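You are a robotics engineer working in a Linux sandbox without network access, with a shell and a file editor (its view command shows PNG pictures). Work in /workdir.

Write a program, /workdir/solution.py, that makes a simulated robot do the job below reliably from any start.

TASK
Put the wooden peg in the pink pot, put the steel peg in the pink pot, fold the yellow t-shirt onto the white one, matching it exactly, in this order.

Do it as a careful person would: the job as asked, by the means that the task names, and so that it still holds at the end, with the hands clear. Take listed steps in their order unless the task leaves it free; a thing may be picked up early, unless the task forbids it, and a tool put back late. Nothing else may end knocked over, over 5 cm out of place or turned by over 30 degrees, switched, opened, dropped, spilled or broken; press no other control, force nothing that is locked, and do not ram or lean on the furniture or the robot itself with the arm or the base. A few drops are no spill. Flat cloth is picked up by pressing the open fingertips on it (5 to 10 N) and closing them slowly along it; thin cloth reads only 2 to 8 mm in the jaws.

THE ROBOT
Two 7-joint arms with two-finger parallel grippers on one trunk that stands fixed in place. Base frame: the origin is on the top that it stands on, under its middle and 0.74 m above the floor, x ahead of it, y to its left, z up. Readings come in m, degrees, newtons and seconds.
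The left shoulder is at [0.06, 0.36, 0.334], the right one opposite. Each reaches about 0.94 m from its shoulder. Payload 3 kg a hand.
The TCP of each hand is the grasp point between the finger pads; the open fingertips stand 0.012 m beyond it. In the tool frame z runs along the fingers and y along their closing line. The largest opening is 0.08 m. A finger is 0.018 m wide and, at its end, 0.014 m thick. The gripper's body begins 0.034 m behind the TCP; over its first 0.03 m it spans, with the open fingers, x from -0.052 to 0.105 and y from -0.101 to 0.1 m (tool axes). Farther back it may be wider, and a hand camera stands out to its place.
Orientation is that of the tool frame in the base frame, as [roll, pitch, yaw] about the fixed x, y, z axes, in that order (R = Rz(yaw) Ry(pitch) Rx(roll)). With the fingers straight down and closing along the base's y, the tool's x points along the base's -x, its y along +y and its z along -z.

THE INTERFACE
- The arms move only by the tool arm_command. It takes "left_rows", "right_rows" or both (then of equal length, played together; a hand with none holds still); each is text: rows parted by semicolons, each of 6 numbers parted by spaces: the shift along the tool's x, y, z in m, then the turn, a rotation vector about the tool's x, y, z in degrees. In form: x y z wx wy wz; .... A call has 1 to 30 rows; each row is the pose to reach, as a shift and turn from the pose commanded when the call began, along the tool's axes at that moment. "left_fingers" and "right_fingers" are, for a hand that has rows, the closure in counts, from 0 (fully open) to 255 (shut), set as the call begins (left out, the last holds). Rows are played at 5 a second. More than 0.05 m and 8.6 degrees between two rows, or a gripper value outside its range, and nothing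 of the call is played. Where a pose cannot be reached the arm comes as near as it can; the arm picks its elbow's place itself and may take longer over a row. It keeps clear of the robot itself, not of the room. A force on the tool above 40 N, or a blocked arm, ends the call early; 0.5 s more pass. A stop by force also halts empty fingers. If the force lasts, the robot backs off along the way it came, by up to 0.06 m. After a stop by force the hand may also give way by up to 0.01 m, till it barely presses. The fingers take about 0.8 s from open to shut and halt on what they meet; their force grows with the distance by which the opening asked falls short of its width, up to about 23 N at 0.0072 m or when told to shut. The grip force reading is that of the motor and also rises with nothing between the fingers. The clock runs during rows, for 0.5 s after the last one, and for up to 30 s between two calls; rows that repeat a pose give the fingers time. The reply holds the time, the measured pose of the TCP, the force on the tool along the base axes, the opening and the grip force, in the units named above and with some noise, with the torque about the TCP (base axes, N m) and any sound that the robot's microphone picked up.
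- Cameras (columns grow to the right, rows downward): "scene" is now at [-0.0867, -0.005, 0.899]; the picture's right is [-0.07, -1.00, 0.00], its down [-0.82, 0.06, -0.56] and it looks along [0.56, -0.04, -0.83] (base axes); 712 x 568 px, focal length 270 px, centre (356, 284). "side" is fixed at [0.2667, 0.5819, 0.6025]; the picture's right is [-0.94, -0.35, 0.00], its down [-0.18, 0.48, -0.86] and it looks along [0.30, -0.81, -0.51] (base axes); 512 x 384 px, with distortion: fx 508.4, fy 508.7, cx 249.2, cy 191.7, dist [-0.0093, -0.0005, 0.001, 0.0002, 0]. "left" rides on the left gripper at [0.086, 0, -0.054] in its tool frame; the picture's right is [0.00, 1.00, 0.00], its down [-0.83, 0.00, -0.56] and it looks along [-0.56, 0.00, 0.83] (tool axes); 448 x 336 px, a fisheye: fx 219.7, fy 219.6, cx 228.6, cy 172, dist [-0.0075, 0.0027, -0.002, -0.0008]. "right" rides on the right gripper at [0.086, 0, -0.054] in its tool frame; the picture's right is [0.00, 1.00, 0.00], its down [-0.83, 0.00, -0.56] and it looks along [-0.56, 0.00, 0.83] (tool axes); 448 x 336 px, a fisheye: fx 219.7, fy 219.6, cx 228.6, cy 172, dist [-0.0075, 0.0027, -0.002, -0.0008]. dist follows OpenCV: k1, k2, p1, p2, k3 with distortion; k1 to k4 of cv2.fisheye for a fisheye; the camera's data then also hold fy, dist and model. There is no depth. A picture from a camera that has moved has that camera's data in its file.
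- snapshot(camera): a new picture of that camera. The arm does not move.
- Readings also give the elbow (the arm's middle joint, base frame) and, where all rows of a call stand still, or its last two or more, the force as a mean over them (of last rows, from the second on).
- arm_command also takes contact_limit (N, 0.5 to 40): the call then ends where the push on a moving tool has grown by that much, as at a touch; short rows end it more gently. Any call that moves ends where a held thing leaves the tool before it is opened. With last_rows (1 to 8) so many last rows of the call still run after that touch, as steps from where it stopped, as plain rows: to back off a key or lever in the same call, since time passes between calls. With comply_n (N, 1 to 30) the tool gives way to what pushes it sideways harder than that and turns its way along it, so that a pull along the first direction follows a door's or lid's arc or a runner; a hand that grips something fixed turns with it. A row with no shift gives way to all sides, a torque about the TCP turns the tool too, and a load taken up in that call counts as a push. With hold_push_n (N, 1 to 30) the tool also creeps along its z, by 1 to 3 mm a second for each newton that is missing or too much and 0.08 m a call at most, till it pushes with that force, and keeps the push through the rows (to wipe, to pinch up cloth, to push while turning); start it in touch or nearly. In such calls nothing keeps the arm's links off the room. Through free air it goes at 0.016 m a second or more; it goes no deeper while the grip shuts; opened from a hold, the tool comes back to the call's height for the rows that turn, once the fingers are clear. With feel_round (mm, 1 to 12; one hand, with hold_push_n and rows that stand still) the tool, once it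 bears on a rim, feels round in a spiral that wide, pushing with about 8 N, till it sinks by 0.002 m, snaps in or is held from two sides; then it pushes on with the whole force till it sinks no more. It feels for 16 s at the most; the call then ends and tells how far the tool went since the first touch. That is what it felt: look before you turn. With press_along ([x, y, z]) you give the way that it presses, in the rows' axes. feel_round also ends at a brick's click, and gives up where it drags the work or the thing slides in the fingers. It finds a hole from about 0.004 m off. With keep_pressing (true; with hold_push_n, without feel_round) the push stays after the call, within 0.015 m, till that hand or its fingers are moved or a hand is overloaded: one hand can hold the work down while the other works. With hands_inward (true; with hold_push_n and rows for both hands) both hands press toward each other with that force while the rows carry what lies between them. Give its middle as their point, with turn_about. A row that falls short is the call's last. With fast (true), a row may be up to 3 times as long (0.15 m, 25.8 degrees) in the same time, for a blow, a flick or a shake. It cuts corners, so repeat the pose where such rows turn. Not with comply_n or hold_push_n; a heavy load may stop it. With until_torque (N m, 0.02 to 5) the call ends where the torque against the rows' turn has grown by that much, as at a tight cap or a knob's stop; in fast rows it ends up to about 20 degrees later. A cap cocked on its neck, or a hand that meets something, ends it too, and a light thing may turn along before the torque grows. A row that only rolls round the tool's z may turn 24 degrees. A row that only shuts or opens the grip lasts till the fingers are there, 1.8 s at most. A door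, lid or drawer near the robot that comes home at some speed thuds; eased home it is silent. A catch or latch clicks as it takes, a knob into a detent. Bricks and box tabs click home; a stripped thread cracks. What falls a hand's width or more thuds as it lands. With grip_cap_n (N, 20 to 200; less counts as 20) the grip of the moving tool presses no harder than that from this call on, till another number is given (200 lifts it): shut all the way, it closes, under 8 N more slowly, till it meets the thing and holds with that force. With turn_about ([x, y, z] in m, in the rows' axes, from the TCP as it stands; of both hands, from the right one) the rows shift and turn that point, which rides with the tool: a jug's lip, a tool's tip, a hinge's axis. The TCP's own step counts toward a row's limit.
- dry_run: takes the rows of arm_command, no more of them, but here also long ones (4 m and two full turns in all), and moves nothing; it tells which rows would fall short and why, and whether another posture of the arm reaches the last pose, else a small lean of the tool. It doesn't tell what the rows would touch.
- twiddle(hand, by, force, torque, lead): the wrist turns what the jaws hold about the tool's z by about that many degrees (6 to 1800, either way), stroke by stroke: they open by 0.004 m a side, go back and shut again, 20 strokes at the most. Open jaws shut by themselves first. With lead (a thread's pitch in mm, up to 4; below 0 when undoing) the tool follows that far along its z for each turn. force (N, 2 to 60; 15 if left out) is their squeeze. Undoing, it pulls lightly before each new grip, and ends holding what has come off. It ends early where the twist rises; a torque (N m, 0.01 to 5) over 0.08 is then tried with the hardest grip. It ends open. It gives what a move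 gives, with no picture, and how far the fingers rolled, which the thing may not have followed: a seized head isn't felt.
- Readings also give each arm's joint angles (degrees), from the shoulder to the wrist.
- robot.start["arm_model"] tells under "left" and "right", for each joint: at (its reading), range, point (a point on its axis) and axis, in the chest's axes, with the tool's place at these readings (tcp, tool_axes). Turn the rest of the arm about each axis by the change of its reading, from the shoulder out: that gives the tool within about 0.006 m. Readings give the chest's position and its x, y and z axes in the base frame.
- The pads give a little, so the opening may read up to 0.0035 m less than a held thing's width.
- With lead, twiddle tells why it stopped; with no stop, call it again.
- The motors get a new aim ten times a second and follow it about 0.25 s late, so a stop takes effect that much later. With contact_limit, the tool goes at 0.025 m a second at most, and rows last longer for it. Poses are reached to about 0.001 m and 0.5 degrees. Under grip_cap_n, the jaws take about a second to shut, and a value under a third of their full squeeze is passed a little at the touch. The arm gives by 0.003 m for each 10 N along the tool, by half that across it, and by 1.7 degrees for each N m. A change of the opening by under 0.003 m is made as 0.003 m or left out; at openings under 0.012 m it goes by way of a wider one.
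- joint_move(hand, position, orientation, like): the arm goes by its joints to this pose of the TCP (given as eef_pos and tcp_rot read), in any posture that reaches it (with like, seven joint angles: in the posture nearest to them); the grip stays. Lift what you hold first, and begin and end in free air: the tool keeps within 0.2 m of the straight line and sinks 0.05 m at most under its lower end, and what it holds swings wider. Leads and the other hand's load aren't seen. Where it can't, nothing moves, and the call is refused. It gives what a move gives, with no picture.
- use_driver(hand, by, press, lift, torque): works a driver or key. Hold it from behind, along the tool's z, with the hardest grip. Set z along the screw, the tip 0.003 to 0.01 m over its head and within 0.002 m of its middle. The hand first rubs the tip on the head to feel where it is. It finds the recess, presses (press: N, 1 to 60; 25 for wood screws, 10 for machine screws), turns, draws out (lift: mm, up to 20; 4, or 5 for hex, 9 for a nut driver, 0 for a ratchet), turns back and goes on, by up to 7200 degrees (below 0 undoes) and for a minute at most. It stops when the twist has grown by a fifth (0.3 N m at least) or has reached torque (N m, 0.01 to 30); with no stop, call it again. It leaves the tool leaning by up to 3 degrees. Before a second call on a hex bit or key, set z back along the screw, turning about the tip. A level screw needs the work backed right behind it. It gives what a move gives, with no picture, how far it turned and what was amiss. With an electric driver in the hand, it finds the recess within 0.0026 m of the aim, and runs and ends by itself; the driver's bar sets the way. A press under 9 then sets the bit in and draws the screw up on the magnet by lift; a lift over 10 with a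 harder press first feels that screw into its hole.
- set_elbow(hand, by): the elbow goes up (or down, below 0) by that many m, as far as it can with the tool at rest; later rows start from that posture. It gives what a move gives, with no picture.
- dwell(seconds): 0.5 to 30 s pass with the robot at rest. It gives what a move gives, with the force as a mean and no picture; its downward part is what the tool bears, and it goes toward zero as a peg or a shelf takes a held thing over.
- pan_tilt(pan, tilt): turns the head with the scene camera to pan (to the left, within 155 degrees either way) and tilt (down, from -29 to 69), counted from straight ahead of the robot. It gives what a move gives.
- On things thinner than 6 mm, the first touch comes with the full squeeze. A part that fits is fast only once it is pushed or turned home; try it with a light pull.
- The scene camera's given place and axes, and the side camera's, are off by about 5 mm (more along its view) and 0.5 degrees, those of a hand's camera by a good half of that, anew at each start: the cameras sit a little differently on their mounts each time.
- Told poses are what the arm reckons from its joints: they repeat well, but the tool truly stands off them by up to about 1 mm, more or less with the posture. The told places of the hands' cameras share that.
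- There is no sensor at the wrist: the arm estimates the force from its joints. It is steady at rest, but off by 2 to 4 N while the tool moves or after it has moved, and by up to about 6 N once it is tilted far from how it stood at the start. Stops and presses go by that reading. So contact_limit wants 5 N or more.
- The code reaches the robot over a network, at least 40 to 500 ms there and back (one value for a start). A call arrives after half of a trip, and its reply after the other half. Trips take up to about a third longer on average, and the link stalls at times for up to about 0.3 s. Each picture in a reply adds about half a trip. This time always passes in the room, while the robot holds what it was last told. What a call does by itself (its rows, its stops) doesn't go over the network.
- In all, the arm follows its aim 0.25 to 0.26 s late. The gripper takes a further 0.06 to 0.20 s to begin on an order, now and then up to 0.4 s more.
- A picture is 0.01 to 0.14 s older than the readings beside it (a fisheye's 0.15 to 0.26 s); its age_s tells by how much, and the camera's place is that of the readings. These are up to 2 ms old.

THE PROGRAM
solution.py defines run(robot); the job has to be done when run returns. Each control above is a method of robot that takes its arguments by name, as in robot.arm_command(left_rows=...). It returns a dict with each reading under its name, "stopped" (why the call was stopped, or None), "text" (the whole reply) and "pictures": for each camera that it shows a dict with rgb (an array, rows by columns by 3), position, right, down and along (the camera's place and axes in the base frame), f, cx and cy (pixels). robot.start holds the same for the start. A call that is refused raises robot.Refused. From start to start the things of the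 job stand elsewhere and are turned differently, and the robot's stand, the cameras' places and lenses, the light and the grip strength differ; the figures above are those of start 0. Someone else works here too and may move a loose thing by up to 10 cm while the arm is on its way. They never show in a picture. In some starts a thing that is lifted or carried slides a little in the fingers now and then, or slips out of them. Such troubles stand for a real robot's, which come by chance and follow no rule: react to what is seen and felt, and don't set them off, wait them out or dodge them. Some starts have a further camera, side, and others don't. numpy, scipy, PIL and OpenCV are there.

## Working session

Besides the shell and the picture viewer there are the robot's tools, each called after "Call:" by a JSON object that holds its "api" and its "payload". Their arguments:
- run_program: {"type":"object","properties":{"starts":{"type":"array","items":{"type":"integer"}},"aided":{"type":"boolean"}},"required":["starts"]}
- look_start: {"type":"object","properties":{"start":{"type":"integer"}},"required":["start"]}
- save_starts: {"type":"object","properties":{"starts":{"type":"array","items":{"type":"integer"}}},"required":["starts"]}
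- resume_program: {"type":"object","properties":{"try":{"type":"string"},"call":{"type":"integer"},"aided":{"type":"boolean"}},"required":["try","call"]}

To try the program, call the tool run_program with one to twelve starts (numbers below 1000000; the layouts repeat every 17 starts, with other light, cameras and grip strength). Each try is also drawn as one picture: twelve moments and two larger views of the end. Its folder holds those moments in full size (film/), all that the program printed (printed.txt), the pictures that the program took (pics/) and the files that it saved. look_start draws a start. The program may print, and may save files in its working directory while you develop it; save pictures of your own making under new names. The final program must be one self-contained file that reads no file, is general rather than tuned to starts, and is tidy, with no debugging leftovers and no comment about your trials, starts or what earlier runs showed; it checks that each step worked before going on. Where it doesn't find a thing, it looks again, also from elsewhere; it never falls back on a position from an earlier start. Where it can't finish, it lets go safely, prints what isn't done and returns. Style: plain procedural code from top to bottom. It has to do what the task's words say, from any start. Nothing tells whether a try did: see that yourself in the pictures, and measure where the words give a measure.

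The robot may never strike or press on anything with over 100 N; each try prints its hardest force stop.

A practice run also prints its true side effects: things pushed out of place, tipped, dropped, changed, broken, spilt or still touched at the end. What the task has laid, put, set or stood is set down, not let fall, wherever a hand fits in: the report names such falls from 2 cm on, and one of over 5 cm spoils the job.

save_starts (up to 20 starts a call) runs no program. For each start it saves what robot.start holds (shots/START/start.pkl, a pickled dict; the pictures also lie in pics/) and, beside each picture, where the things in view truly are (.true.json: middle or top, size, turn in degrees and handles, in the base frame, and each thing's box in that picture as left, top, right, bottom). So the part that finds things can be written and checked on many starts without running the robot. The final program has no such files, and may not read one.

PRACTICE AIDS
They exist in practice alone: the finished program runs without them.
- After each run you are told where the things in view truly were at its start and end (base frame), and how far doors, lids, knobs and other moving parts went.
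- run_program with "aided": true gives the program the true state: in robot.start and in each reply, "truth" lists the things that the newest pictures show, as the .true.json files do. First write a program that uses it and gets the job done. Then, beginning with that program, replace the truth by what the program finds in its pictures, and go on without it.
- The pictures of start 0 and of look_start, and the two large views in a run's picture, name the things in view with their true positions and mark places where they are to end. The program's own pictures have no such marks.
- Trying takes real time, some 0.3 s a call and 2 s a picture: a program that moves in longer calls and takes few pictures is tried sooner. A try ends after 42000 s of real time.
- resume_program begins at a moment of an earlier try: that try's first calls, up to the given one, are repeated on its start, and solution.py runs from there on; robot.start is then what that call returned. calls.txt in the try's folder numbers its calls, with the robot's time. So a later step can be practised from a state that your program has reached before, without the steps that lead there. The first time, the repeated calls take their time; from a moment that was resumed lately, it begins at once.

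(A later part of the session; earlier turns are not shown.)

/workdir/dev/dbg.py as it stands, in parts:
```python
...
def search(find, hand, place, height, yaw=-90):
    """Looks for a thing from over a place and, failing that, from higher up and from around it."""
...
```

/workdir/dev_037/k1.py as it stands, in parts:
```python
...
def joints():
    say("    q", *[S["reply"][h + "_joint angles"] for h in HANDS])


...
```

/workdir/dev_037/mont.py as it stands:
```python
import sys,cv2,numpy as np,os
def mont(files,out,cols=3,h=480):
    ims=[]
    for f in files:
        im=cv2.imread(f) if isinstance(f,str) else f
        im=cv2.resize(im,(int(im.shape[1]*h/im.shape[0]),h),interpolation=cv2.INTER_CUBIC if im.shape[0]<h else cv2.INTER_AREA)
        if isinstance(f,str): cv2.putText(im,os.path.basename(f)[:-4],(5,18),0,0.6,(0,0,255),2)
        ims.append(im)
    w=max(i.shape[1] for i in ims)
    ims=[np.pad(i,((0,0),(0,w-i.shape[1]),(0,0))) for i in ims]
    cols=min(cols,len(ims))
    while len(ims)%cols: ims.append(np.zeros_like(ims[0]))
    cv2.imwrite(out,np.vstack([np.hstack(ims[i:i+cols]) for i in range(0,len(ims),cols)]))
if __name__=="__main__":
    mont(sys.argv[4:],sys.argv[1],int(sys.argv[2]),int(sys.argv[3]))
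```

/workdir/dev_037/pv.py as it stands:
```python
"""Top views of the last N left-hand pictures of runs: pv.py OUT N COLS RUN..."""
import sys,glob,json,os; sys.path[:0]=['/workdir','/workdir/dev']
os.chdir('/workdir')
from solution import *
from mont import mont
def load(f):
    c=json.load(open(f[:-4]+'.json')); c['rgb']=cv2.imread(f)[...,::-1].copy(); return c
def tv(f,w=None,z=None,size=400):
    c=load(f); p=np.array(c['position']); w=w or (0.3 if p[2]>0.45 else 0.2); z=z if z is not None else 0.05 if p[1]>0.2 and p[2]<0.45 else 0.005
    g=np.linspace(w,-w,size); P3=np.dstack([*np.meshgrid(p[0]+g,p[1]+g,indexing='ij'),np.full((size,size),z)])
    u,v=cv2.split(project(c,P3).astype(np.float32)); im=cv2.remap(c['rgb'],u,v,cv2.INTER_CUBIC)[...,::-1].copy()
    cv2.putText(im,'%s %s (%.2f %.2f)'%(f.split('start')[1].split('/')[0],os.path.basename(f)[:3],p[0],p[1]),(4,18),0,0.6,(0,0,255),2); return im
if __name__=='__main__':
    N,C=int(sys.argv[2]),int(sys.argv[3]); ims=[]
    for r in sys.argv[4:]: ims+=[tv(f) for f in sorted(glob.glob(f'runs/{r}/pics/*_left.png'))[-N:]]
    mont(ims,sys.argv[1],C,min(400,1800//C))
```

```bash
cd /workdir; cat dev/d_pegs.py; cat dev/z_debug.py; cat dev/build.py; cat dev/exp.py; cat dev/x56.py
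```

```text
# ---------------------------------------------------------------- the pegs

def has_peg(hand):
    return 0.008 < jaws(hand) < 0.026


def free_yaw(hand, place, yaws):
    """Of some yaws, the one that keeps the hand clear of standing things and turns it least."""
    cost = lambda yaw: bump_cost(place, yaw + 90, -unit(yaw)) + 1e-3 * twist_cost(hand, yaw, place) + 2e-6 * abs(yaw - S["aim"][hand][3])
    return min((wound(hand, yaw, place) for yaw in yaws), key=cost)


def grasp_peg(hand, kind, peg):
    """Takes the peg across its middle and lifts it. Gives the grip's pose, or None.
    Near the other arm's foot the wrist leans away, but not onto the pot. If a finger lands on something, the jaws go down narrower."""
    map_room()
    middle, foot = peg["middle"], SHOULDER[other(hand)]
    yaw = free_yaw(hand, middle, [peg["angle"], peg["angle"] + 180])
    tilt = lean(yaw, heading(foot - middle), np.clip(390 * (0.2 - distance(foot, middle)), 0, 25))
    if tilt.any() and distance(S["pot"]["middle"], middle) < 0.165:
        tilt[1] = lean(yaw, heading(S["pot"]["middle"] - middle), 6)[1]
    height = 0.0175 if tilt.any() else 0.02 if bump_cost(middle, yaw + 90, -unit(yaw)) else 0.0145
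    at = lambda z: {hand: np.array([*middle, z, yaw, *tilt])}
    if tilt.any():
        travel({hand: at(0.13)[hand] + [*unit(heading(middle - foot)) * 0.12, 0, 0, 0, 0]})
    travel(at(0.09), 0.08)
    seen = find_peg(snap(hand), kind)
    say("   hover", kind, peg, seen, truth(kind))
    if seen and seen["score"] > 0.028 and distance(seen["middle"], middle) > 0.022:
        return None
    for opening in (0.05, 0.032):
        if move([at(0.042)], opening, 0.12) and move([at(height)], contact_limit=8):
            play(rows_in_place([hand], 5), 0)
            break
        move([at(0.05)], speed=0.12)
    tell("peg shut")
    move([at(height + 0.066 + 0.0007 * abs(tilt[0]))], None if has_peg(hand) else 0.05, 0.12)
    if tilt.any():
        move([shifted([hand], unit(heading(middle - foot)) * 0.1, 0)], speed=0.12)
    return at(height)[hand] if has_peg(hand) else None


def set_in_pot(hand, grip, below):
    """Carries the held peg over the pot and sets it down inside, across the one below. True if it got there."""
    reach_down = grip[2] + PEG_SIZE[0] / 2 * np.sin(np.radians(abs(grip[4])))
    first = grip[3] if below is None else below + 90
    S["hand room"] = room_around([feet_mask(), *S["tubs"]])
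    for _ in range(4):
        middle = S["pot"]["middle"]
        yaw = free_yaw(hand, middle, first + np.arange(0, 360, 15 if bump_cost(middle, first + 90, -unit(first)) else 180))
        at = lambda z: {hand: [*middle, z, yaw, 0, 0]}
        move([at(reach_down + 0.066)], speed=0.15)
        seen = find_pot(snap(hand))
        say("   over", S["pot"], seen, truth("pink"), truth("wooden"), truth("steel"))
        if seen is None and has_peg(hand):
            move([at(0.2)])
            seen = find_pot(snap(hand))
        if seen is None or not has_peg(hand):
            return False
        if distance(seen["middle"], middle) < 0.011:
            break
        S["pot"] = seen
    rest = max(reach_down, grip[2] + (0 if below is None else PEG_SIZE[2] - 0.002)) + 0.005
    move([at(reach_down + 0.058)], speed=0.1)
    move([at(rest)], contact_limit=6)
    tell("peg down")
    inside = has_peg(hand) and measured(hand)[2] < reach_down + 0.034
    if inside:
        play(rows_in_place([hand], 4), 0.032)
    move([at(reach_down + 0.08)], speed=0.12)
    return inside


def lay_back(hand, grip):
    """Sets a peg that did not go in down where it was taken, to take it anew."""
    move([{hand: grip + [0, 0, 0.075, 0, 0, 0]}, {hand: grip + [0, 0, 0.02, 0, 0, 0]}], speed=0.12)
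    move([{hand: grip}], contact_limit=6)
    let_go([hand])


def put_peg(hand, kind, cams, below):
    """Puts a peg in the pot and sees it lie there. Gives the heading along which it lies."""
    find = lambda cam: find_peg(cam, kind)
    covered = S["pot"]["covered"]
    place = max(filter(None, map(find, cams + [S["last look"]])), key=lambda peg: peg["score"], default=S["pot"])["middle"]
    for _ in range(6):
        peg = need(from_above(find, hand, place), "the %s peg was not found" % kind)
        place, grip = peg["middle"], grasp_peg(hand, kind, peg)
        inside = grip is not None and set_in_pot(hand, grip, below)
        yaw = S["aim"][hand][3]
        if has_peg(hand):
            lay_back(hand, grip)
        aimed_at = S["pot"]["middle"]
        S["pot"] = need(from_above(find_pot, hand, aimed_at), "the pot was not found")
        say("   in pot?", kind, inside, S["pot"], covered, truth(kind))
        if S["pot"]["covered"] > 0.0003 + (0 if inside and distance(S["pot"]["middle"], aimed_at) < 0.015 else covered):
            return yaw
    raise RuntimeError("the %s peg could not be put in the pot" % kind)


def choose_peg_hand(cams):
    """The hand that reaches the pot best, which it then looks into."""
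    place = next(filter(None, map(find_pot, cams)), S["shirt"])["middle"]
    hand = best_hand(place, *(peg["middle"] for peg in (find_peg(cams[0], "wooden"),) if peg))
    S["pot"] = need(from_above(find_pot, hand, place), "the pot was not found")
    return hand


import os, time, pickle
T0 = time.time()
try:
    KEY = int(os.getcwd().split("start")[-1])
except ValueError:
    KEY = -1


def P(name, default):
    return VARIANTS.get(KEY, {}).get(name, VARIANTS.get("all", {}).get(name, default))


def brief(x):
    if isinstance(x, dict):
        return "{" + " ".join("%s:%s" % (k, brief(v)) for k, v in x.items() if k not in ("points", "mask")) + "}"
        return "[" + " ".join(brief(v) for v in x) + "]"
    if isinstance(x, (float, np.floating)):
        return "%.0f" % x if abs(x) > 3 else "%.4f" % x if abs(x) < 0.005 and x else "%.3f" % x
    return str(x)


def say(*a):
    with open("log.txt", "a") as f:
        print(*map(brief, a), file=f)


def tell(tag=""):
    r = S["reply"]
    say("[%s] t=%.1f real=%.0f" % (tag, r["time_s"], time.time() - T0),
        *["| %s %s F%s w%.4f" % (h[0], " ".join("%.3f" % v if i < 3 else "%.0f" % v for i, v in enumerate(measured(h))), r[h + "_wrist_force"], r[h + "_gripper_width"]) for h in HANDS])


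def remarks(reply):
    return [x[:170] for x in reply["text"].split("\n") if not x.startswith(("left_", "right_", "time_s", "chest", "head", "truth"))][:1]


def keep(camera, reply):
    S["snap"] = reply
    S["n"] = S.get("n", 0) + 1
    pickle.dump(dict(cam=reply["pictures"][camera], truth=reply.get("truth"), tag=camera, aim=dict(S["aim"]), t=S["reply"]["time_s"]), open("shot%03d_%s.pkl" % (S["n"], camera), "wb"))
    with open("log.txt", "a") as f:
        f.write("#%d" % S["n"])
    return reply


def truth(name):
    for t in S.get("snap", {}).get("truth", None) or []:
        if t["name"].startswith(name):
            return {k: v for k, v in t.items() if k not in ("box", "size", "foot_top_z", "name", "corners")}


def trace(reply):
    with open("joints.txt", "a") as f:
        print("%.1f" % reply["time_s"], *["| %s %s q %s" % (h[0], " ".join("%.3f" % v if i < 3 else "%.0f" % v for i, v in enumerate(measured(h))), " ".join("%.0f" % v for v in reply[h + "_joint angles"])) for h in HANDS], file=f)
"""build.py 'VARIANTS dict' -> solution.py with logging;  build.py final -> without."""
import sys,re,ast
src="".join(open('/workdir/dev/'+f).read() for f in ('a_base.py','b_see.py','c_plan.py','d_pegs.py','e_shirt.py'))
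if sys.argv[1]=='final':
    src="".join(l for l in src.splitlines(True) if not re.match(r'\s*(say|tell)\(',l) and '# DEBUG' not in l)
    src=re.sub(r'\bP\("\w+", ([^()]+)\)',r'\1',src)
    src=src.replace('keep(camera, S["robot"].snapshot(camera=camera))','S["robot"].snapshot(camera=camera)')
else:
    src+=open('/workdir/dev/z_debug.py').read()+"\n\nVARIANTS = "+sys.argv[1]+"\n"
ast.parse(src); open('/workdir/solution.py','w').write(src)
"""exp.py FILE 'VARIANTS': the debug build with an experiment appended."""
import sys,os
os.system("python3 /workdir/dev/build.py '%s'"%sys.argv[2])
open('/workdir/solution.py','a').write(open(sys.argv[1]).read())


import glob, json


def old_pic(name):
    f = glob.glob("/workdir/runs/028_start%d/pics/%s*.png" % (KEY, name))[0]
    c = json.load(open(f[:-4] + ".json")); c["rgb"] = cv2.imread(f)[..., ::-1].copy()
    return c


def restore(robot):
    S.update(robot=robot, reply=robot.start, moving=[], away=None, table=np.ones(GRID.shape[:2], bool))
    S["aim"], S["free end"] = {hand: measured(hand) for hand in HANDS}, None
    S["near"] = within(np.array([0.3, 0]), 0.65)
    fs = sorted(glob.glob("/workdir/runs/028_start%d/pics/*.png" % KEY))
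    cams = [old_pic(os.path.basename(f)[:-4]) for f in fs if not os.path.basename(f).startswith("000")][:2]
    seen = lambda find: next((thing for thing in map(find, cams) if thing), None)
    S["shirt"] = seen(find_shirt); S["table"] = find_table(cams, S["shirt"]); S["pile"] = seen(find_pile)
    S["near"] = morph(S["table"], cv2.MORPH_DILATE, 0.03); S["tubs"] = seen(find_tubs) or []; S["pot"] = seen(find_pot)
    map_room()


def old_packet(name, angle):
    packet = find_shirt(old_pic(name), 0.015)
    packet["middle"], packet["angle"], packet["size"] = box_of(packet["points"], angle, 25)
    return packet


def try_pinch(packet, hands, opening=0.052, bite=0.03, grip=PACKET_GRIP, tilt=0, z=0.004, scoop=1, slow=1, pics=True):
    middle, angle = packet["middle"], packet["angle"]
    points = local(packet["points"], middle, angle)
    edges = {h: placed([span(points, 0, SIDE[h] * grip)[0], SIDE[h] * grip], middle, angle) for h in hands}
    yaws = outward_yaws(angle + 90)
    at = lambda up: {h: [*(edges[h] + unit(angle) * (bite - opening / 2)), z + TIP + up, yaws[h], *lean(yaws[h], angle, tilt)] for h in hands}
    play(rows_to([at(0)], 0.008, rows_to([at(0.006)], 0.025, rows_to([eased(at(0.085), 0.32), at(0.016)]))), opening)
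    tell("pressed")
    if pics: snap("right")
    sweep = (opening / 2 - 0.004) * scoop
    shift = {h: np.array([*unit(angle) * sweep, press_change(h) + sweep * np.tan(np.radians(tilt))]) for h in hands}
    play(rows_in_place(hands, 4, shift), 0)
    tell("shut")
    if pics: [snap(h) for h in hands]


def run(robot):
    restore(robot)
    packet = old_packet({258: "141", 266: "158"}[KEY], 20)
    say(packet)
    try_pinch(packet, HANDS, **P("pinch", {}))
    if P("lift", False):
        carry([eased(shifted(HANDS, unit(packet["angle"]) * s, z)) for s, z in ((0.03, 0.1), (0.11, 0.21), (0.13, 0.27))], 0.15)
        snap("scene"); snap("right")


def run(robot):
    restore(robot)
    packet, pile = old_packet({258: "141", 266: "158"}[KEY], 20), find_pile(old_pic({258: "139", 266: "156"}[KEY]))
    say(packet, pile)
    travel = globals()["travel"]
    globals()["travel"] = lambda *a, **k: True
    take_fold(packet, FOLD_BITE)
    globals()["travel"] = travel
    lay_on(pile, packet)
    packet = see_packet(pile["middle"], pile["angle"] + 180, PILE_TOP)
    say(matches(packet, pile))
    snap("side")
```

```bash
cd /workdir; cat dev/t31.py; cat dev/t24.py; cat dev/t28.py; cat dev/t30.py; cat dev/t29.py; ls runs | tail -20; nproc; free -g
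```

```text
import sys,glob,os; sys.path[:0]=['/workdir','/workdir/dev']
from pv import *
def crop(c,o,a,s0,s1,z,res=0.001,w=0.25):
    A,B=np.meshgrid(np.arange(s1,s0,-res),np.arange(w,-w,-res),indexing='ij')
    u,v=cv2.split(project(c,np.dstack([placed(np.dstack([A,B]),o,a),np.full(A.shape,z)])).astype(np.float32))
    return cv2.remap(c['rgb'],u,v,cv2.INTER_CUBIC)[...,::-1].copy()
def f(r):
    S['near']=within(np.array([0.35,0.1]),0.7); fs=sorted(glob.glob(f'runs/{r}/pics/*_left.png'))[2:]; cams=[load(f) for f in fs]
    i=[i for i,c in enumerate(cams) if 0.48<c['position'][2]<0.52]; i0=i[0]-1
    s=find_shirt(cams[i0]); o,a,l=body_frame(s,find_hem(s))
    ims=[crop(cams[i0],o,a,-0.02,0.46,0.005),crop(cams[i[-1]],o,a,-0.02,0.46,0.01,w=0.12),crop(cams[i[-1]+1],o,a,0.18,0.46,0.015,0.00058334,0.12)]
    p=cams[-1]['position']; ims.append(crop(cams[-1],np.array(p[:2]),0,-0.14,0.14,0.05,0.00058334,0.13)[::-1,::-1])
    m=np.hstack([cv2.resize(x,(int(x.shape[1]*440/x.shape[0]),440)) for x in ims]); cv2.putText(m,r+' %.3f'%l,(4,18),0,0.6,(0,0,255),2); return m
from multiprocessing import Pool
cv2.setNumThreads(1)
ms=Pool(2).map(f,sys.argv[1:]); w=min(m.shape[1] for m in ms); cv2.imwrite('v/m.png',np.vstack([m[:,:w] for m in ms]))
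"""Full extents of the shirt on the pile, before the pile is pushed back."""
import sys,glob,os; sys.path[:0]=['/workdir','/workdir/dev']
import numpy as np
from pv import *
import solution as M
M.say=lambda *a:None
def measure(r):
    fs=[f for f in sorted(glob.glob(f'{r}/pics/*_left.png')) if not os.path.basename(f).startswith('000')]
    S['near']=within(np.array([0.3,0]),0.9); S['table']=np.ones(GRID.shape[:2],bool)
    cams=[load(f) for f in fs]; r2=load(sorted(glob.glob(f'{r}/pics/*_right.png'))[1])
    S['near']=within(np.array([0.35,0.1]),0.62); sh=find_shirt(cams[0]) or find_shirt(r2)
    if not sh: return r+' ?'
    S['table']=find_table([cams[0],r2],sh); S['near']=morph(S['table'],cv2.MORPH_DILATE,0.03)
    pile=None; out=[]; before=None
    for f,c in list(zip(fs,cams))[-9:]:
        if not 0.38<c['position'][2]<0.46: continue
        s=find_shirt(c,0.05); here=s is not None and distance(s['middle'],c['position'])<0.08
        if not here:
            pile=find_pile(c) or pile
        elif s['print']<0.0005:
            t=find_shirt(c,0.015); before=box_of(t['points'],25,30)[2]
        elif pile and distance(s['middle'],pile['middle'])<0.05:
            res=0.0005; a,b=np.meshgrid(np.arange(-0.17,0.17,res),np.arange(-0.15,0.15,res),indexing='ij')
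            P3=np.dstack([placed(np.dstack([a,b]),pile['middle'],pile['angle']),np.full(a.shape,0.05)])
            u,v=cv2.split(project(c,P3).astype(np.float32)); im=cv2.remap(c['rgb'].astype(np.float32),u,v,cv2.INTER_LINEAR)
            y=cv2.morphologyEx(coloured(im,'yellow').astype(np.uint8),cv2.MORPH_OPEN,np.ones((3,3)))>0
            n,lab,st,_=cv2.connectedComponentsWithStats(y.astype(np.uint8)); y=lab==1+st[1:,4].argmax()
            t=cv2.morphologyEx(coloured(im,'teal').astype(np.uint8),cv2.MORPH_OPEN,np.ones((7,7)))>0; t&=ndimage.binary_fill_holes(y)
            w=lambda s:np.ptp(b[y&(np.abs(a-s)<0.003)])
            out.append('s %.3f %.3f (%.3f) t %.3f %.3f (%.3f) widths %.3f %.3f %.3f print %.3f %.3f'%(a[y].min(),a[y].max(),np.ptp(a[y]),b[y].min(),b[y].max(),np.ptp(b[y]),w(-0.06),w(0),w(0.08),a[t].mean(),b[t].mean()))
    return r[-12:]+' %s '%(None if before is None else before.round(3))+'\n                           '.join(out)
if __name__=='__main__':
    from multiprocessing import Pool
    cv2.setNumThreads(1)
    for x in Pool(4).map(measure,sys.argv[1:]): print(x)
import glob,cv2,numpy as np,os,re
seen={}
for d in sorted(glob.glob('runs/*_start*'))+glob.glob('shots/*'):
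    k=int(re.findall(r'\d+',d)[-1])
    if k in seen: continue
    r=[]
    for cam in ('left','right','scene'):
        fs=sorted(glob.glob(f'{d}/pics/*_{cam}.png'))
        if not fs or not os.path.basename(fs[0]).startswith('000'): break
        im=cv2.imread(fs[1] if len(fs)>1 and cam!='scene' else fs[0]); r+=[(im.min(2)>=250).mean(),(im.max(2)>=252).mean(),np.percentile(im.max(2),90)]
    else: seen[k]=r
a=np.array(list(seen.values())); print(len(a))
for k,r in sorted(seen.items(),key=lambda kv:-max(kv[1][1],kv[1][4]))[:22]: print(k,np.round(r,3))
for i in (2,5,8): print(np.percentile(a[:,i],[0,5,25,50,75,95,100]))
import sys,glob,os; sys.path[:0]=['/workdir','/workdir/dev']
os.system("cd /workdir; cp solution.py /tmp/keep.py; python3 dev/build.py '{}'; cp solution.py dev/dbg.py; cp /tmp/keep.py solution.py")
import dbg as M
from dbg import *
import json
def load(f):
    c=json.load(open(f[:-4]+'.json')); c['rgb']=cv2.imread(f)[...,::-1].copy(); return c
M.say=lambda *a:print('    ',*map(brief,a))
r='/workdir/runs/037_start303/pics/'
cams=[load(r+'002_left.png'),load(r+'003_right.png')]
S['near']=within(np.array([0.3,0]),0.65); sh=find_shirt(cams[0]); S['table']=find_table(cams,sh); print(S['table'].sum()*CELL**2)
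for n in ('002_left','003_right','120_left','122_left','124_left','127_left','146_left','148_left','150_left','160_left'):
    print(n); print(brief(find_pile(load(r+n+'.png'))))
import sys,glob,os; sys.path[:0]=['/workdir','/workdir/dev']
from pv import *
import solution as M
M.say=lambda *a:None
def f(r):
    S['near']=within(np.array([0.35,0.1]),0.62); out=[]
    for f in sorted(glob.glob(f'{r}/pics/*_left.png'))[2:]:
        c=load(f)
        if c['position'][2]<0.52: continue
        s=find_shirt(c)
        if not s or s['area']<0.11: continue
        hem=find_hem(s); o,a,l=body_frame(s,hem); w=flaws(s,o,a,l)
        out.append('%s %s area %.3f print %.4f hem %.2f len %.3f o %s a %.0f flaws/limit %s'%(r[-12:],os.path.basename(f)[:3],s['area'],s['print'],hem['score'],l,o.round(3),a,(w/FLAW_LIMITS).round(2)))
    return '\n'.join(out)
from multiprocessing import Pool
cv2.setNumThreads(1)
for x in Pool(2).map(f,sys.argv[1:]): print(x)
034_start1001
034_start1018
034_start1035
034_start1052
034_start1069
034_start270
035_start270
036_start270
037_start294
037_start295
037_start296
037_start297
037_start298
037_start299
037_start300
037_start301
037_start302
037_start303
037_start304
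037_start305
2
               total        used        free      shared  buff/cache   available
Mem:               3           0           3           0           0           3
Swap:              0           0           0
```

```bash
cd /workdir; python3 dev/t31.py 037_start295 028_start263 037_start297; python3 dev/t24.py runs/037_start29[4-9] runs/037_start30[0125] runs/028_start263; tail -30 runs/037_start295/calls.txt | cut -c1-200
```

```text
037_start294 [0.213 0.184] s -0.117 0.124 (0.242) t -0.100 0.100 (0.201) widths 0.192 0.197 0.183 print 0.033 0.002
037_start295 [0.202 0.177] s -0.121 0.111 (0.232) t -0.112 0.094 (0.207) widths 0.204 0.193 0.181 print 0.032 -0.017
037_start296 [0.208 0.182] s -0.111 0.120 (0.231) t -0.099 0.092 (0.191) widths 0.189 0.184 0.176 print 0.031 0.001
037_start297 [0.211 0.186] s -0.115 0.120 (0.235) t -0.108 0.091 (0.199) widths 0.194 0.194 0.186 print 0.024 -0.004
037_start298 [0.203 0.186] s -0.106 0.116 (0.223) t -0.104 0.096 (0.200) widths 0.192 0.194 0.182 print 0.037 -0.004
037_start299 [0.209 0.175] s -0.104 0.125 (0.229) t -0.097 0.095 (0.192) widths 0.184 0.184 0.168 print 0.038 0.006
037_start300 [0.205 0.178] s -0.111 0.116 (0.227) t -0.098 0.092 (0.190) widths 0.189 0.180 0.174 print 0.024 -0.004
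037_start301 [0.206 0.18 ] s -0.113 0.115 (0.228) t -0.094 0.094 (0.188) widths 0.185 0.183 0.182 print 0.033 -0.013
037_start302 [0.213 0.176] s -0.112 0.117 (0.229) t -0.097 0.090 (0.187) widths 0.173 0.184 0.180 print 0.031 -0.001
037_start305 [0.205 0.174] s -0.106 0.118 (0.225) t -0.093 0.094 (0.187) widths 0.181 0.186 0.174 print 0.040 -0.008
028_start263 [0.207 0.156] s -0.120 0.107 (0.227) t -0.095 0.097 (0.192) widths 0.192 0.177 0.155 print 0.025 -0.013
102 229.6 s arm_command
103 230.7 s arm_command
104 235.8 s arm_command
105 238.3 s arm_command
106 243.4 s arm_command
107 245.3 s arm_command
108 245.5 s snapshot
109 248.9 s arm_command
110 249.1 s snapshot
111 251.5 s arm_command
112 252.7 s joint_move
113 255.6 s arm_command
114 257.6 s arm_command
115 263.1 s arm_command
116 267.7 s arm_command
117 271.5 s arm_command
118 276.0 s arm_command
119 278.1 s arm_command
120 281.6 s joint_move
121 281.8 s snapshot
122 283.7 s arm_command
123 285.6 s arm_command
124 286.9 s arm_command
125 288.0 s arm_command
126 293.1 s arm_command
127 294.9 s arm_command
128 296.6 s arm_command
129 299.0 s joint_move
130 299.2 s snapshot
131 301.1 s arm_command
```

View /workdir/v/m.png

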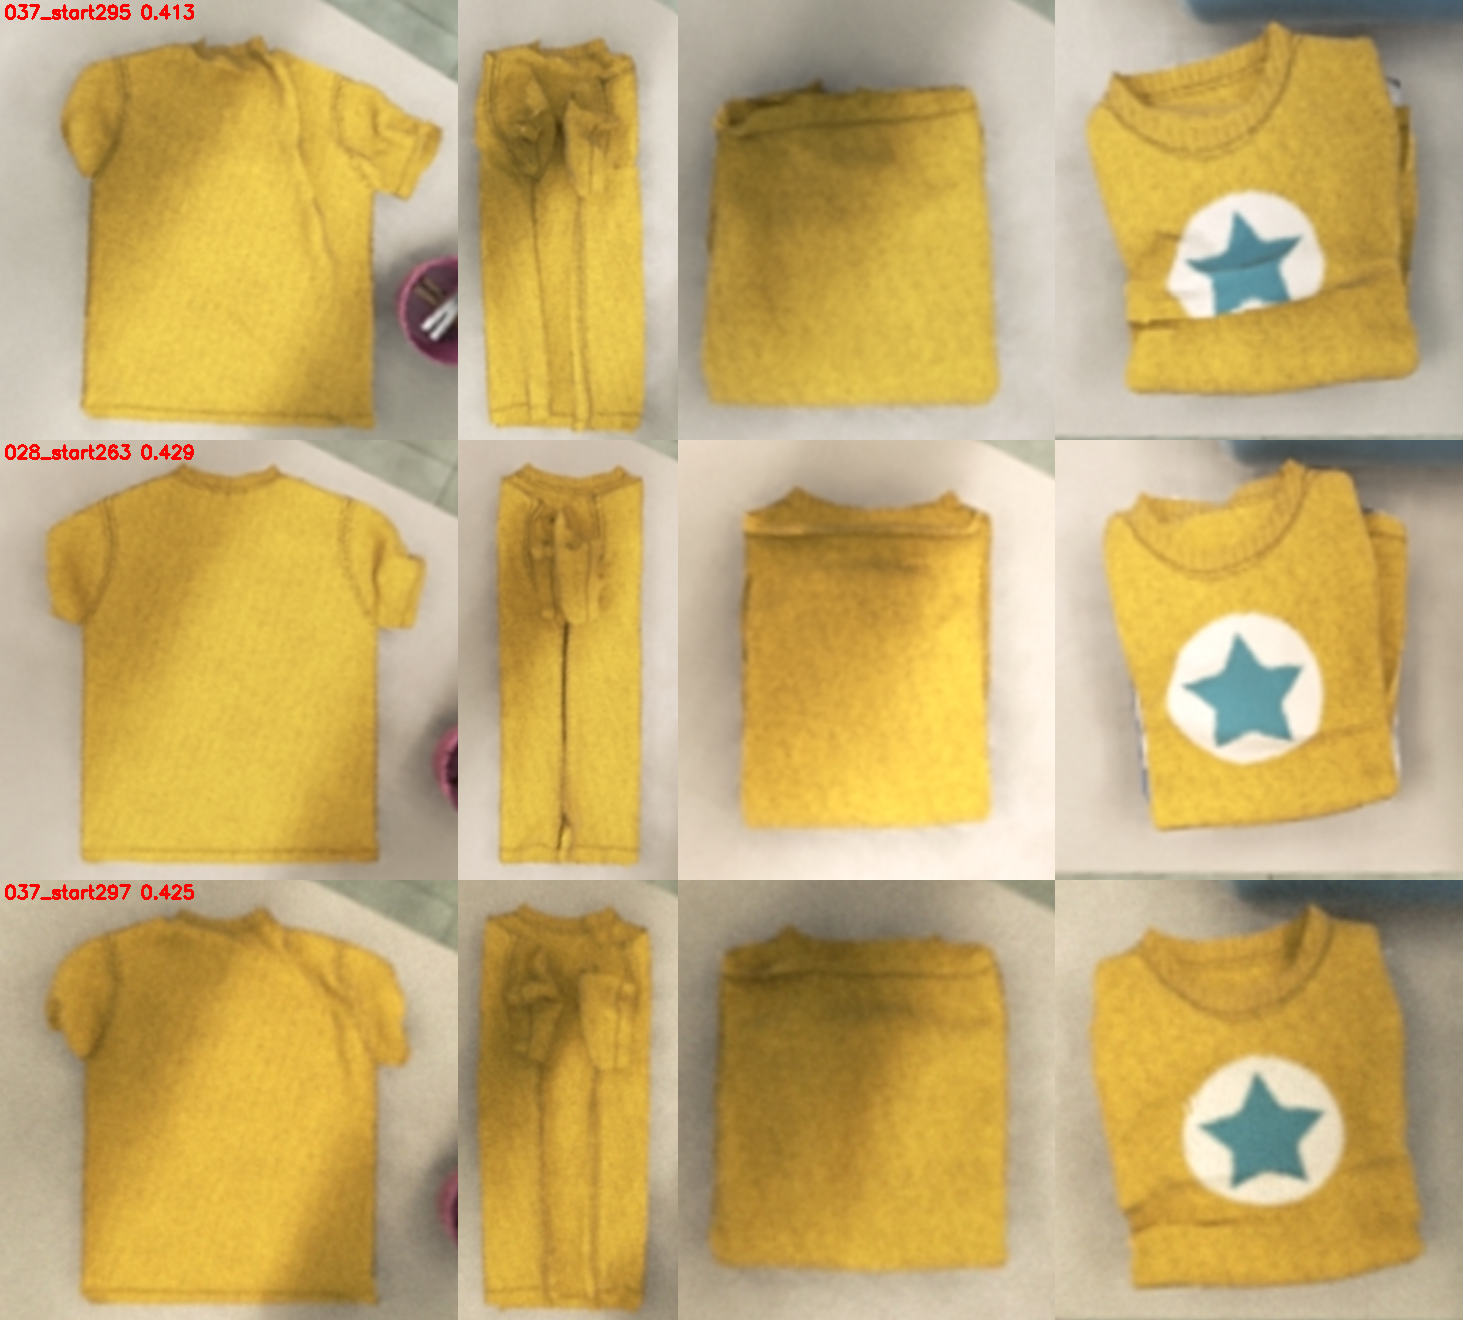

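```bash
cd /workdir; cat dev/pv.py; ls runs/037_start295 runs/037_start295/film; cat runs/037_start295/printed.txt; grep -n "" runs/028_start263/log.txt | tail -22 | cut -c1-260; tail -24 runs/028_start263/joints.txt
```

```text
"""Top views of the last N left-hand pictures of runs: pv.py OUT N COLS RUN..."""
import sys,glob,json,os; sys.path[:0]=['/workdir','/workdir/dev']
os.chdir('/workdir')
from solution import *
from mont import mont
def load(f):
    c=json.load(open(f[:-4]+'.json')); c['rgb']=cv2.imread(f)[...,::-1].copy(); return c
def tv(f,w=None,z=None,size=400):
    c=load(f); p=np.array(c['position']); w=w or (0.3 if p[2]>0.45 else 0.2); z=z if z is not None else 0.05 if p[1]>0.2 and p[2]<0.45 else 0.005
    g=np.linspace(w,-w,size); P3=np.dstack([*np.meshgrid(p[0]+g,p[1]+g,indexing='ij'),np.full((size,size),z)])
    u,v=cv2.split(project(c,P3).astype(np.float32)); im=cv2.remap(c['rgb'],u,v,cv2.INTER_CUBIC)[...,::-1].copy()
    cv2.putText(im,'%s %s (%.2f %.2f)'%(f.split('start')[1].split('/')[0],os.path.basename(f)[:3],p[0],p[1]),(4,18),0,0.6,(0,0,255),2); return im
if __name__=='__main__':
    N,C=int(sys.argv[2]),int(sys.argv[3]); ims=[]
    for r in sys.argv[4:]: ims+=[tv(f) for f in sorted(glob.glob(f'runs/{r}/pics/*_left.png'))[-N:]]
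    mont(ims,sys.argv[1],C,min(400,1800//C))
runs/037_start295:
calls.txt
film
film.png
pics
printed.txt
solution.py

runs/037_start295/film:
00_0s.png
01_18s.png
02_40s.png
03_56s.png
04_80s.png
05_103s.png
06_128s.png
07_153s.png
08_185s.png
09_220s.png
10_263s.png
11_301s.png
Done.
89:#24   fit {middle:[0.572 0.222] angle:6 score:0.101} 1.817 1.000 0.051
90:   pile {middle:[0.572 0.222] angle:6 score:0.101} {centre:[0.576 0.219 0.031] yaw:95 tilt:0} {centre:[0.576 0.213 0.010] yaw:94 tilt:0}
91:#25see: area 0.0322 print 0.0000 {centre:[0.443 -0.051 0.014] top_z:0.042 own_corners:[[0.541 -0.044 0.0030] [0.527 -0.0040 0.006] [0.458 -0.016 0.012] [0.471 -0.077 0.024]] lies_open:0.230 neck:[0.549 -0.035 0.0020]}
92:[see] t=266.5 real=3019 | l 0.448 -0.107 0.339 -90 -21 0 F[0.4, 0.8, 0.4] w0.0800 | r 0.478 -0.324 0.300 102 -0 -0 F[-0.8, -0.5, -1.5] w0.0800
93:   packet [0.443 -0.048] 12 [0.207 0.156] fill 0.999 True
94:[pressed] t=271.9 real=3100 | l 0.332 0.000 0.019 -78 0 0 F[0.2, -0.4, 8.3] w0.0520 | r 0.362 -0.138 0.019 102 0 -1 F[-0.5, -1.4, 8.6] w0.0520
95:   change [-0.0004 -0.0006]
96:[shut] t=273.4 real=3168 | l 0.353 0.004 0.019 -78 0 0 F[-3.1, -0.5, 8.8] w0.0053 | r 0.384 -0.133 0.019 102 0 -0 F[-0.9, -2.3, 10.0] w0.0057
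97:[carried] t=279.2 real=3388 | l 0.414 0.277 0.286 -84 -0 0 F[0.3, -0.6, 0.7] w0.0050 | r 0.429 0.135 0.286 96 -0 -0 F[-1.2, -1.7, -1.4] w0.0055
98:[carried] t=284.4 real=3576 | l 0.649 0.301 0.070 -84 -0 -0 F[-1.0, -1.5, 2.6] w0.0053 | r 0.664 0.161 0.071 96 5 -8 F[-1.0, -0.6, 0.2] w0.0057
99:   unwind left [135 -27 -97 108 -42 87 -40] [49 6 -22 111 -17 74 -57]
100:#26see: area 0.0344 print 0.0021 {centre:[0.582 0.218 0.057] top_z:0.084 own_corners:[[0.496 0.195 0.055] [0.484 0.270 0.046] [0.532 0.238 0.053] [0.555 0.182 0.056]] lies_open:0.250 neck:[0.480 0.191 0.043]}
101:[see] t=297.9 real=3706 | l 0.572 0.162 0.339 -90 -21 0 F[-0.2, -0.3, 2.5] w0.0795 | r 0.479 -0.323 0.300 96 -0 0 F[-0.5, -0.1, 0.9] w0.0798
102:   packet [0.570 0.224] 189 [0.207 0.176] fill 0.945 True
103:   misfit [-0.011 -0.0020 -0.0030 -0.0030]
104:#27[pushed] t=308.7 real=3906 | l 0.558 0.423 0.018 -84 -32 -0 F[-0.7, 0.2, 1.8] w0.0795 | r 0.479 -0.323 0.300 96 -0 0 F[-0.4, -0.3, 0.9] w0.0798
105:   unwind left [37 -13 -41 130 -33 63 -78] [-23 -10 16 131 -21 58 -86]
106:#28see: area 0.0346 print 0.0022 {centre:[0.554 0.530 0.057] top_z:0.084 own_corners:[[0.469 0.509 0.055] [0.458 0.584 0.046] [0.505 0.551 0.053] [0.527 0.495 0.056]] lies_open:0.250 neck:[0.452 0.505 0.043]}
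107:[see] t=314.9 real=3935 | l 0.546 0.469 0.339 -90 -21 0 F[-0.9, 0.7, 2.2] w0.0795 | r 0.479 -0.323 0.300 96 -0 0 F[-0.3, -0.3, 1.0] w0.0798
108:   packet [0.541 0.536] 188 [0.209 0.175] fill 0.946 True
109:   back {middle:[0.543 0.534] angle:6} {middle:[0.546 0.530] angle:6 score:0.129} {centre:[0.549 0.532 0.031] yaw:94 tilt:0} {centre:[0.547 0.526 0.010] yaw:93 tilt:0}
110:[end] t=316.8 real=3940 | l 0.478 0.323 0.300 -90 -0 0 F[1.4, 0.0, 2.0] w0.0795 | r 0.479 -0.323 0.300 96 -0 0 F[-0.4, -0.3, 1.0] w0.0798
248.8 | l 0.531 0.664 0.016 96 -15 -0 q -10 41 -26 114 46 45 28 | r 0.478 -0.324 0.300 102 -0 -0 q 20 -21 -14 145 -6 55 -92
254.3 | l 0.555 0.318 0.018 93 -15 -0 q 18 30 -12 132 54 26 50 | r 0.478 -0.324 0.300 102 -0 -0 q 20 -21 -14 145 -6 55 -92
256.0 | l 0.552 0.368 0.168 93 -15 -0 q 22 7 -25 137 28 40 66 | r 0.478 -0.324 0.300 102 -0 -0 q 20 -21 -14 145 -6 55 -92
261.3 | l 0.564 0.177 0.318 -68 -20 0 q 29 7 -5 110 -14 78 -39 | r 0.478 -0.324 0.300 102 -0 -0 q 20 -21 -14 145 -6 55 -92
262.7 | l 0.560 0.149 0.339 -90 -21 0 q 31 5 -2 111 -19 75 -55 | r 0.478 -0.324 0.300 102 -0 -0 q 20 -21 -14 145 -6 55 -92
266.5 | l 0.448 -0.107 0.339 -90 -21 0 q 50 21 5 87 -14 89 -33 | r 0.478 -0.324 0.300 102 -0 -0 q 20 -21 -14 145 -6 55 -92
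268.9 | l 0.317 0.068 0.186 -77 0 0 q 46 -12 3 158 1 34 -30 | r 0.376 -0.206 0.186 102 -0 -0 q 28 -19 -2 164 -2 35 -75
271.9 | l 0.332 0.000 0.019 -78 0 0 q 51 25 1 144 -4 10 -22 | r 0.362 -0.138 0.019 102 0 -1 q 35 20 0 158 -6 2 -61
273.4 | l 0.353 0.004 0.019 -78 0 0 q 48 26 2 142 -4 12 -24 | r 0.384 -0.133 0.019 102 0 -0 q 32 21 2 154 -6 5 -63
279.2 | l 0.414 0.277 0.286 -84 -0 0 q 26 -31 -13 155 -8 55 -64 | r 0.429 0.135 0.286 96 -0 -0 q 42 15 12 107 -4 59 -40
284.4 | l 0.649 0.301 0.070 -84 -0 -0 q 131 -54 -122 113 -61 52 -41 | r 0.664 0.161 0.071 96 5 -8 q 36 61 7 65 -8 45 -51
287.3 | l 0.668 0.303 0.180 -84 -0 -0 q 126 -47 -112 110 -51 61 -47 | r 0.684 0.162 0.179 96 8 -12 q 35 52 8 67 -8 47 -52
291.1 | l 0.669 0.303 0.180 -84 -0 -0 q 126 -47 -112 110 -51 61 -47 | r 0.479 -0.324 0.300 96 -0 0 q 5 -20 0 145 0 55 -91
293.8 | l 0.573 0.162 0.338 -90 -21 -0 q 135 -27 -97 108 -42 87 -40 | r 0.479 -0.323 0.300 96 -0 0 q 5 -20 0 145 0 55 -91
297.9 | l 0.572 0.162 0.339 -90 -21 0 q 49 6 -22 111 -17 74 -57 | r 0.479 -0.323 0.300 96 -0 0 q 5 -20 0 145 0 55 -91
299.4 | l 0.572 0.162 0.339 -90 -21 0 q 49 6 -22 111 -17 74 -57 | r 0.479 -0.323 0.300 96 -0 0 q 5 -20 0 145 0 55 -91
301.1 | l 0.588 0.078 0.160 -84 -32 -0 q 50 34 -17 98 -16 72 -43 | r 0.479 -0.324 0.300 96 -0 0 q 5 -20 0 145 0 55 -91
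302.5 | l 0.586 0.086 0.040 -84 -32 0 q 48 46 -16 98 -14 60 -40 | r 0.479 -0.323 0.300 96 -0 0 q 5 -20 0 145 0 55 -91
303.6 | l 0.586 0.088 0.017 -84 -32 -0 q 48 48 -16 97 -14 58 -40 | r 0.479 -0.323 0.300 96 -0 0 q 5 -20 0 145 0 55 -91
308.7 | l 0.558 0.423 0.018 -84 -32 -0 q 32 37 -32 130 -28 27 -52 | r 0.479 -0.323 0.300 96 -0 0 q 5 -20 0 145 0 55 -91
310.6 | l 0.563 0.374 0.168 -84 -32 -0 q 39 14 -33 131 -31 50 -54 | r 0.479 -0.323 0.300 96 -0 0 q 5 -20 0 145 0 55 -91
312.3 | l 0.545 0.469 0.339 -90 -21 0 q 37 -13 -41 130 -33 63 -78 | r 0.479 -0.323 0.300 96 -0 0 q 5 -20 0 145 0 55 -91
314.9 | l 0.546 0.469 0.339 -90 -21 0 q -23 -10 16 131 -21 58 -86 | r 0.479 -0.323 0.300 96 -0 0 q 5 -20 0 145 0 55 -91
316.8 | l 0.478 0.323 0.300 -90 -0 0 q -13 -21 18 145 7 55 -91 | r 0.479 -0.323 0.300 96 -0 0 q 5 -20 0 145 0 55 -91
```

```bash
cd /workdir; cat > dev/t32.py <<'EOF'
"""Left arm's joints in the last lay, against the neck's offset."""
import glob,re,numpy as np,os
for d in sorted(glob.glob('runs/0[23]*_start*')):
    if not os.path.exists(d+'/log.txt') or not os.path.exists(d+'/joints.txt'): continue
    L=open(d+'/log.txt').read().split('\n'); J={l.split()[0]:l for l in open(d+'/joints.txt') if l.strip()}
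    idx=[i for i,l in enumerate(L) if 'misfit' in l]
    if not idx: continue
    i=idx[0]; c=[l for l in L[:i] if '[carried]' in l][-2:]
    p=[l for l in L[:i] if l.startswith('   pile')]
    see=[l for l in L[:i] if 'see: area' in l][-1]
    m=re.search(r'neck:\[(\S+) (\S+)',see)
    if not p or not m: continue
    pm=re.search(r'middle:\[(\S+) (\S+)\] angle:(\S+)',p[-1]); o=np.array([float(pm[1]),float(pm[2])]); a=np.radians(float(pm[3]))
    n=np.array([float(m[1]),float(m[2])])-o
    ts=[re.search(r't=(\S+)',l)[1] for l in c]
    q=[[x.split(' q ')[1].split()[:3] for x in J[t].split('|')[1:]] for t in ts]
    print(d[5:],'neck t %+.3f'%(n@[-np.sin(a),np.cos(a)]),'dt %.1f'%(float(ts[1])-float(ts[0])),'L',q[0][0],q[1][0],'R',q[0][1],q[1][1],o,pm[3])
EOF
python3 dev/t32.py; for k in 294 295 296 297 298 299 300 301 302 305; do echo $k $(tail -32 runs/037_start$k/calls.txt | awk '{printf "%s%.1f ", substr($4,1,1), $2-p; p=$2}'); done
```

```text
025_start241 neck t -0.004 dt 4.9 L ['20', '-38', '-21'] ['121', '-49', '-121'] R ['47', '26', '16'] ['41', '60', '9'] [0.522 0.292] -3.000
025_start243 neck t -0.005 dt 5.2 L ['26', '-29', '-12'] ['133', '-53', '-123'] R ['38', '14', '16'] ['35', '60', '8'] [0.576 0.214] 6
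025_start247 neck t -0.002 dt 4.9 L ['26', '-36', '-18'] ['130', '-48', '-126'] R ['39', '18', '20'] ['36', '61', '10'] [0.552 0.252] 4
025_start249 neck t -0.004 dt 4.4 L ['26', '-40', '-30'] ['121', '-45', '-124'] R ['61', '29', '2'] ['49', '60', '-2'] [0.508 0.308] -6
025_start252 neck t +0.015 dt 4.9 L ['28', '-32', '-17'] ['132', '-51', '-124'] R ['37', '16', '19'] ['34', '60', '11'] [0.566 0.226] 4
028_start255 neck t +0.016 dt 3.7 L ['-111', '55', '126'] ['-49', '54', '58'] R ['39', '16', '19'] ['34', '60', '10'] [0.562 0.228] 0.000
028_start256 neck t -0.005 dt 4.4 L ['29', '-40', '-30'] ['125', '-45', '-126'] R ['49', '26', '15'] ['42', '60', '8'] [0.52  0.294] -4
028_start258 neck t +0.018 dt 4.7 L ['19', '-36', '-21'] ['121', '-48', '-122'] R ['43', '27', '22'] ['40', '61', '11'] [0.52  0.294] -2.500
028_start261 neck t +0.007 dt 5.1 L ['29', '-35', '-20'] ['130', '-50', '-124'] R ['40', '17', '18'] ['35', '61', '11'] [0.558 0.244] 4
028_start262 neck t -0.001 dt 4.4 L ['49', '-45', '-42'] ['129', '-49', '-125'] R ['40', '19', '20'] ['37', '61', '10'] [0.55  0.256] 0.500
028_start263 neck t -0.021 dt 5.2 L ['26', '-31', '-13'] ['131', '-54', '-122'] R ['42', '15', '12'] ['36', '61', '7'] [0.572 0.222] 6
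028_start264 neck t +0.012 dt 4.9 L ['25', '-36', '-16'] ['129', '-52', '-123'] R ['38', '17', '20'] ['35', '61', '11'] [0.554 0.242] 2.000
028_start265 neck t -0.025 dt 4.4 L ['40', '-39', '-32'] ['129', '-50', '-124'] R ['40', '18', '18'] ['36', '61', '11'] [0.556 0.25 ] 4
028_start266 neck t +0.033 dt 4.5 L ['23', '-39', '-28'] ['124', '-42', '-128'] R ['52', '30', '13'] ['44', '61', '6'] [0.512 0.314] -4
028_start267 neck t +0.002 dt 4.8 L ['30', '-36', '-21'] ['129', '-50', '-124'] R ['37', '17', '21'] ['35', '60', '11'] [0.556 0.24 ] 4
028_start287 neck t -0.015 dt 4.0 L ['69', '-42', '-72'] ['135', '-62', '-119'] R ['66', '40', '-5'] ['48', '58', '-5'] [0.584 0.286] -40
294 a268.5 a5.0 a1.2 a1.3 a1.2 a5.6 a2.5 a5.7 a1.4 s0.2 a3.8 s0.2 a2.4 a3.0 a2.2 a5.0 a5.2 a2.9 a3.8 a2.7 j4.0 s0.3 a1.1 a1.8 a1.4 a1.1 a5.2 a1.7 a2.6 j3.8 s0.2 a2.0
295 a222.7 a5.5 a1.4 a1.1 a5.1 a2.5 a5.1 a1.9 s0.2 a3.4 s0.2 a2.4 j1.2 a2.9 a2.0 a5.5 a4.6 a3.8 a4.5 a2.1 j3.5 s0.2 a1.9 a1.9 a1.3 a1.1 a5.1 a1.8 a1.7 j2.4 s0.2 a1.9
296 a254.3 a3.8 a2.3 a5.5 a2.3 a1.3 a6.0 a2.7 a6.1 a1.3 s0.4 a3.8 s0.4 a3.3 a3.1 a2.6 a6.0 a4.9 a3.8 a4.2 a2.1 j4.0 s0.4 a1.3 a2.2 a1.5 a1.3 a5.3 a1.9 a1.9 s0.4 a2.3
297 a219.7 a5.8 a0.9 a1.3 a1.0 a5.9 a2.4 a5.6 a2.0 s0.2 a3.1 s0.2 a2.4 a2.9 a2.0 a5.0 a5.1 a2.9 a3.8 a1.9 j3.2 s0.2 a1.1 a1.6 a1.3 a1.1 a5.1 a1.8 a1.7 j2.6 s0.1 a1.9
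298 a238.0 a5.2 a0.8 a1.2 a1.0 a5.7 a1.6 a5.2 a1.0 s0.1 a4.1 s0.1 a2.7 a2.8 a2.0 a5.2 a4.7 a3.5 a3.7 a1.8 j3.4 s0.0 a1.0 a1.6 a1.2 a1.0 a5.6 a1.6 a1.6 j2.5 s0.0 a2.0
299 a219.4 a3.8 a2.8 a6.2 a2.0 a1.1 a5.1 a1.6 a5.1 a1.2 s0.1 a3.5 s0.1 a2.4 a2.9 a1.9 a5.5 a5.3 a4.0 a4.4 a2.7 j3.7 s0.1 a1.1 a1.6 a1.5 a1.0 a5.1 a1.6 a1.8 s0.1 a1.9
300 a216.3 a2.8 a2.4 a5.4 a1.5 a1.0 a4.9 a1.8 a5.0 a0.8 s0.1 a4.1 s0.1 a2.7 a2.8 a2.0 a6.2 a4.3 a3.6 a4.2 a1.8 j4.1 s0.1 a1.0 a1.7 a1.2 a1.0 a4.9 a1.6 a1.8 s0.1 a2.0
301 a235.9 a6.1 a1.2 a1.7 a5.0 a1.7 a5.0 a1.0 s0.0 a3.6 s0.0 a2.9 j1.1 a2.7 a2.2 a5.3 a4.4 a3.1 a4.4 a1.9 j3.3 s0.1 a1.6 a1.6 a1.3 a1.0 a4.9 a1.8 a1.7 j2.4 s0.1 a2.4
302 a261.3 a3.2 a5.6 a1.2 a1.0 a5.8 a1.6 a5.8 a1.2 s0.1 a3.4 s0.1 a2.0 a2.8 a1.4 a4.3 a4.9 a2.8 a3.6 a2.5 j4.2 s0.0 a1.0 a1.6 a1.2 a1.0 a5.8 a1.7 a2.4 j3.3 s0.1 a1.8
305 a261.5 a3.0 a5.5 a1.3 a1.1 a5.1 a2.4 a5.8 a1.9 s0.1 a3.6 s0.2 a2.2 j1.1 a2.9 a2.1 a5.2 a4.5 a3.6 a3.9 a1.9 j3.4 s0.2 a1.0 a1.7 a1.3 a1.1 a5.8 a1.8 a1.7 s0.2 a2.0
```

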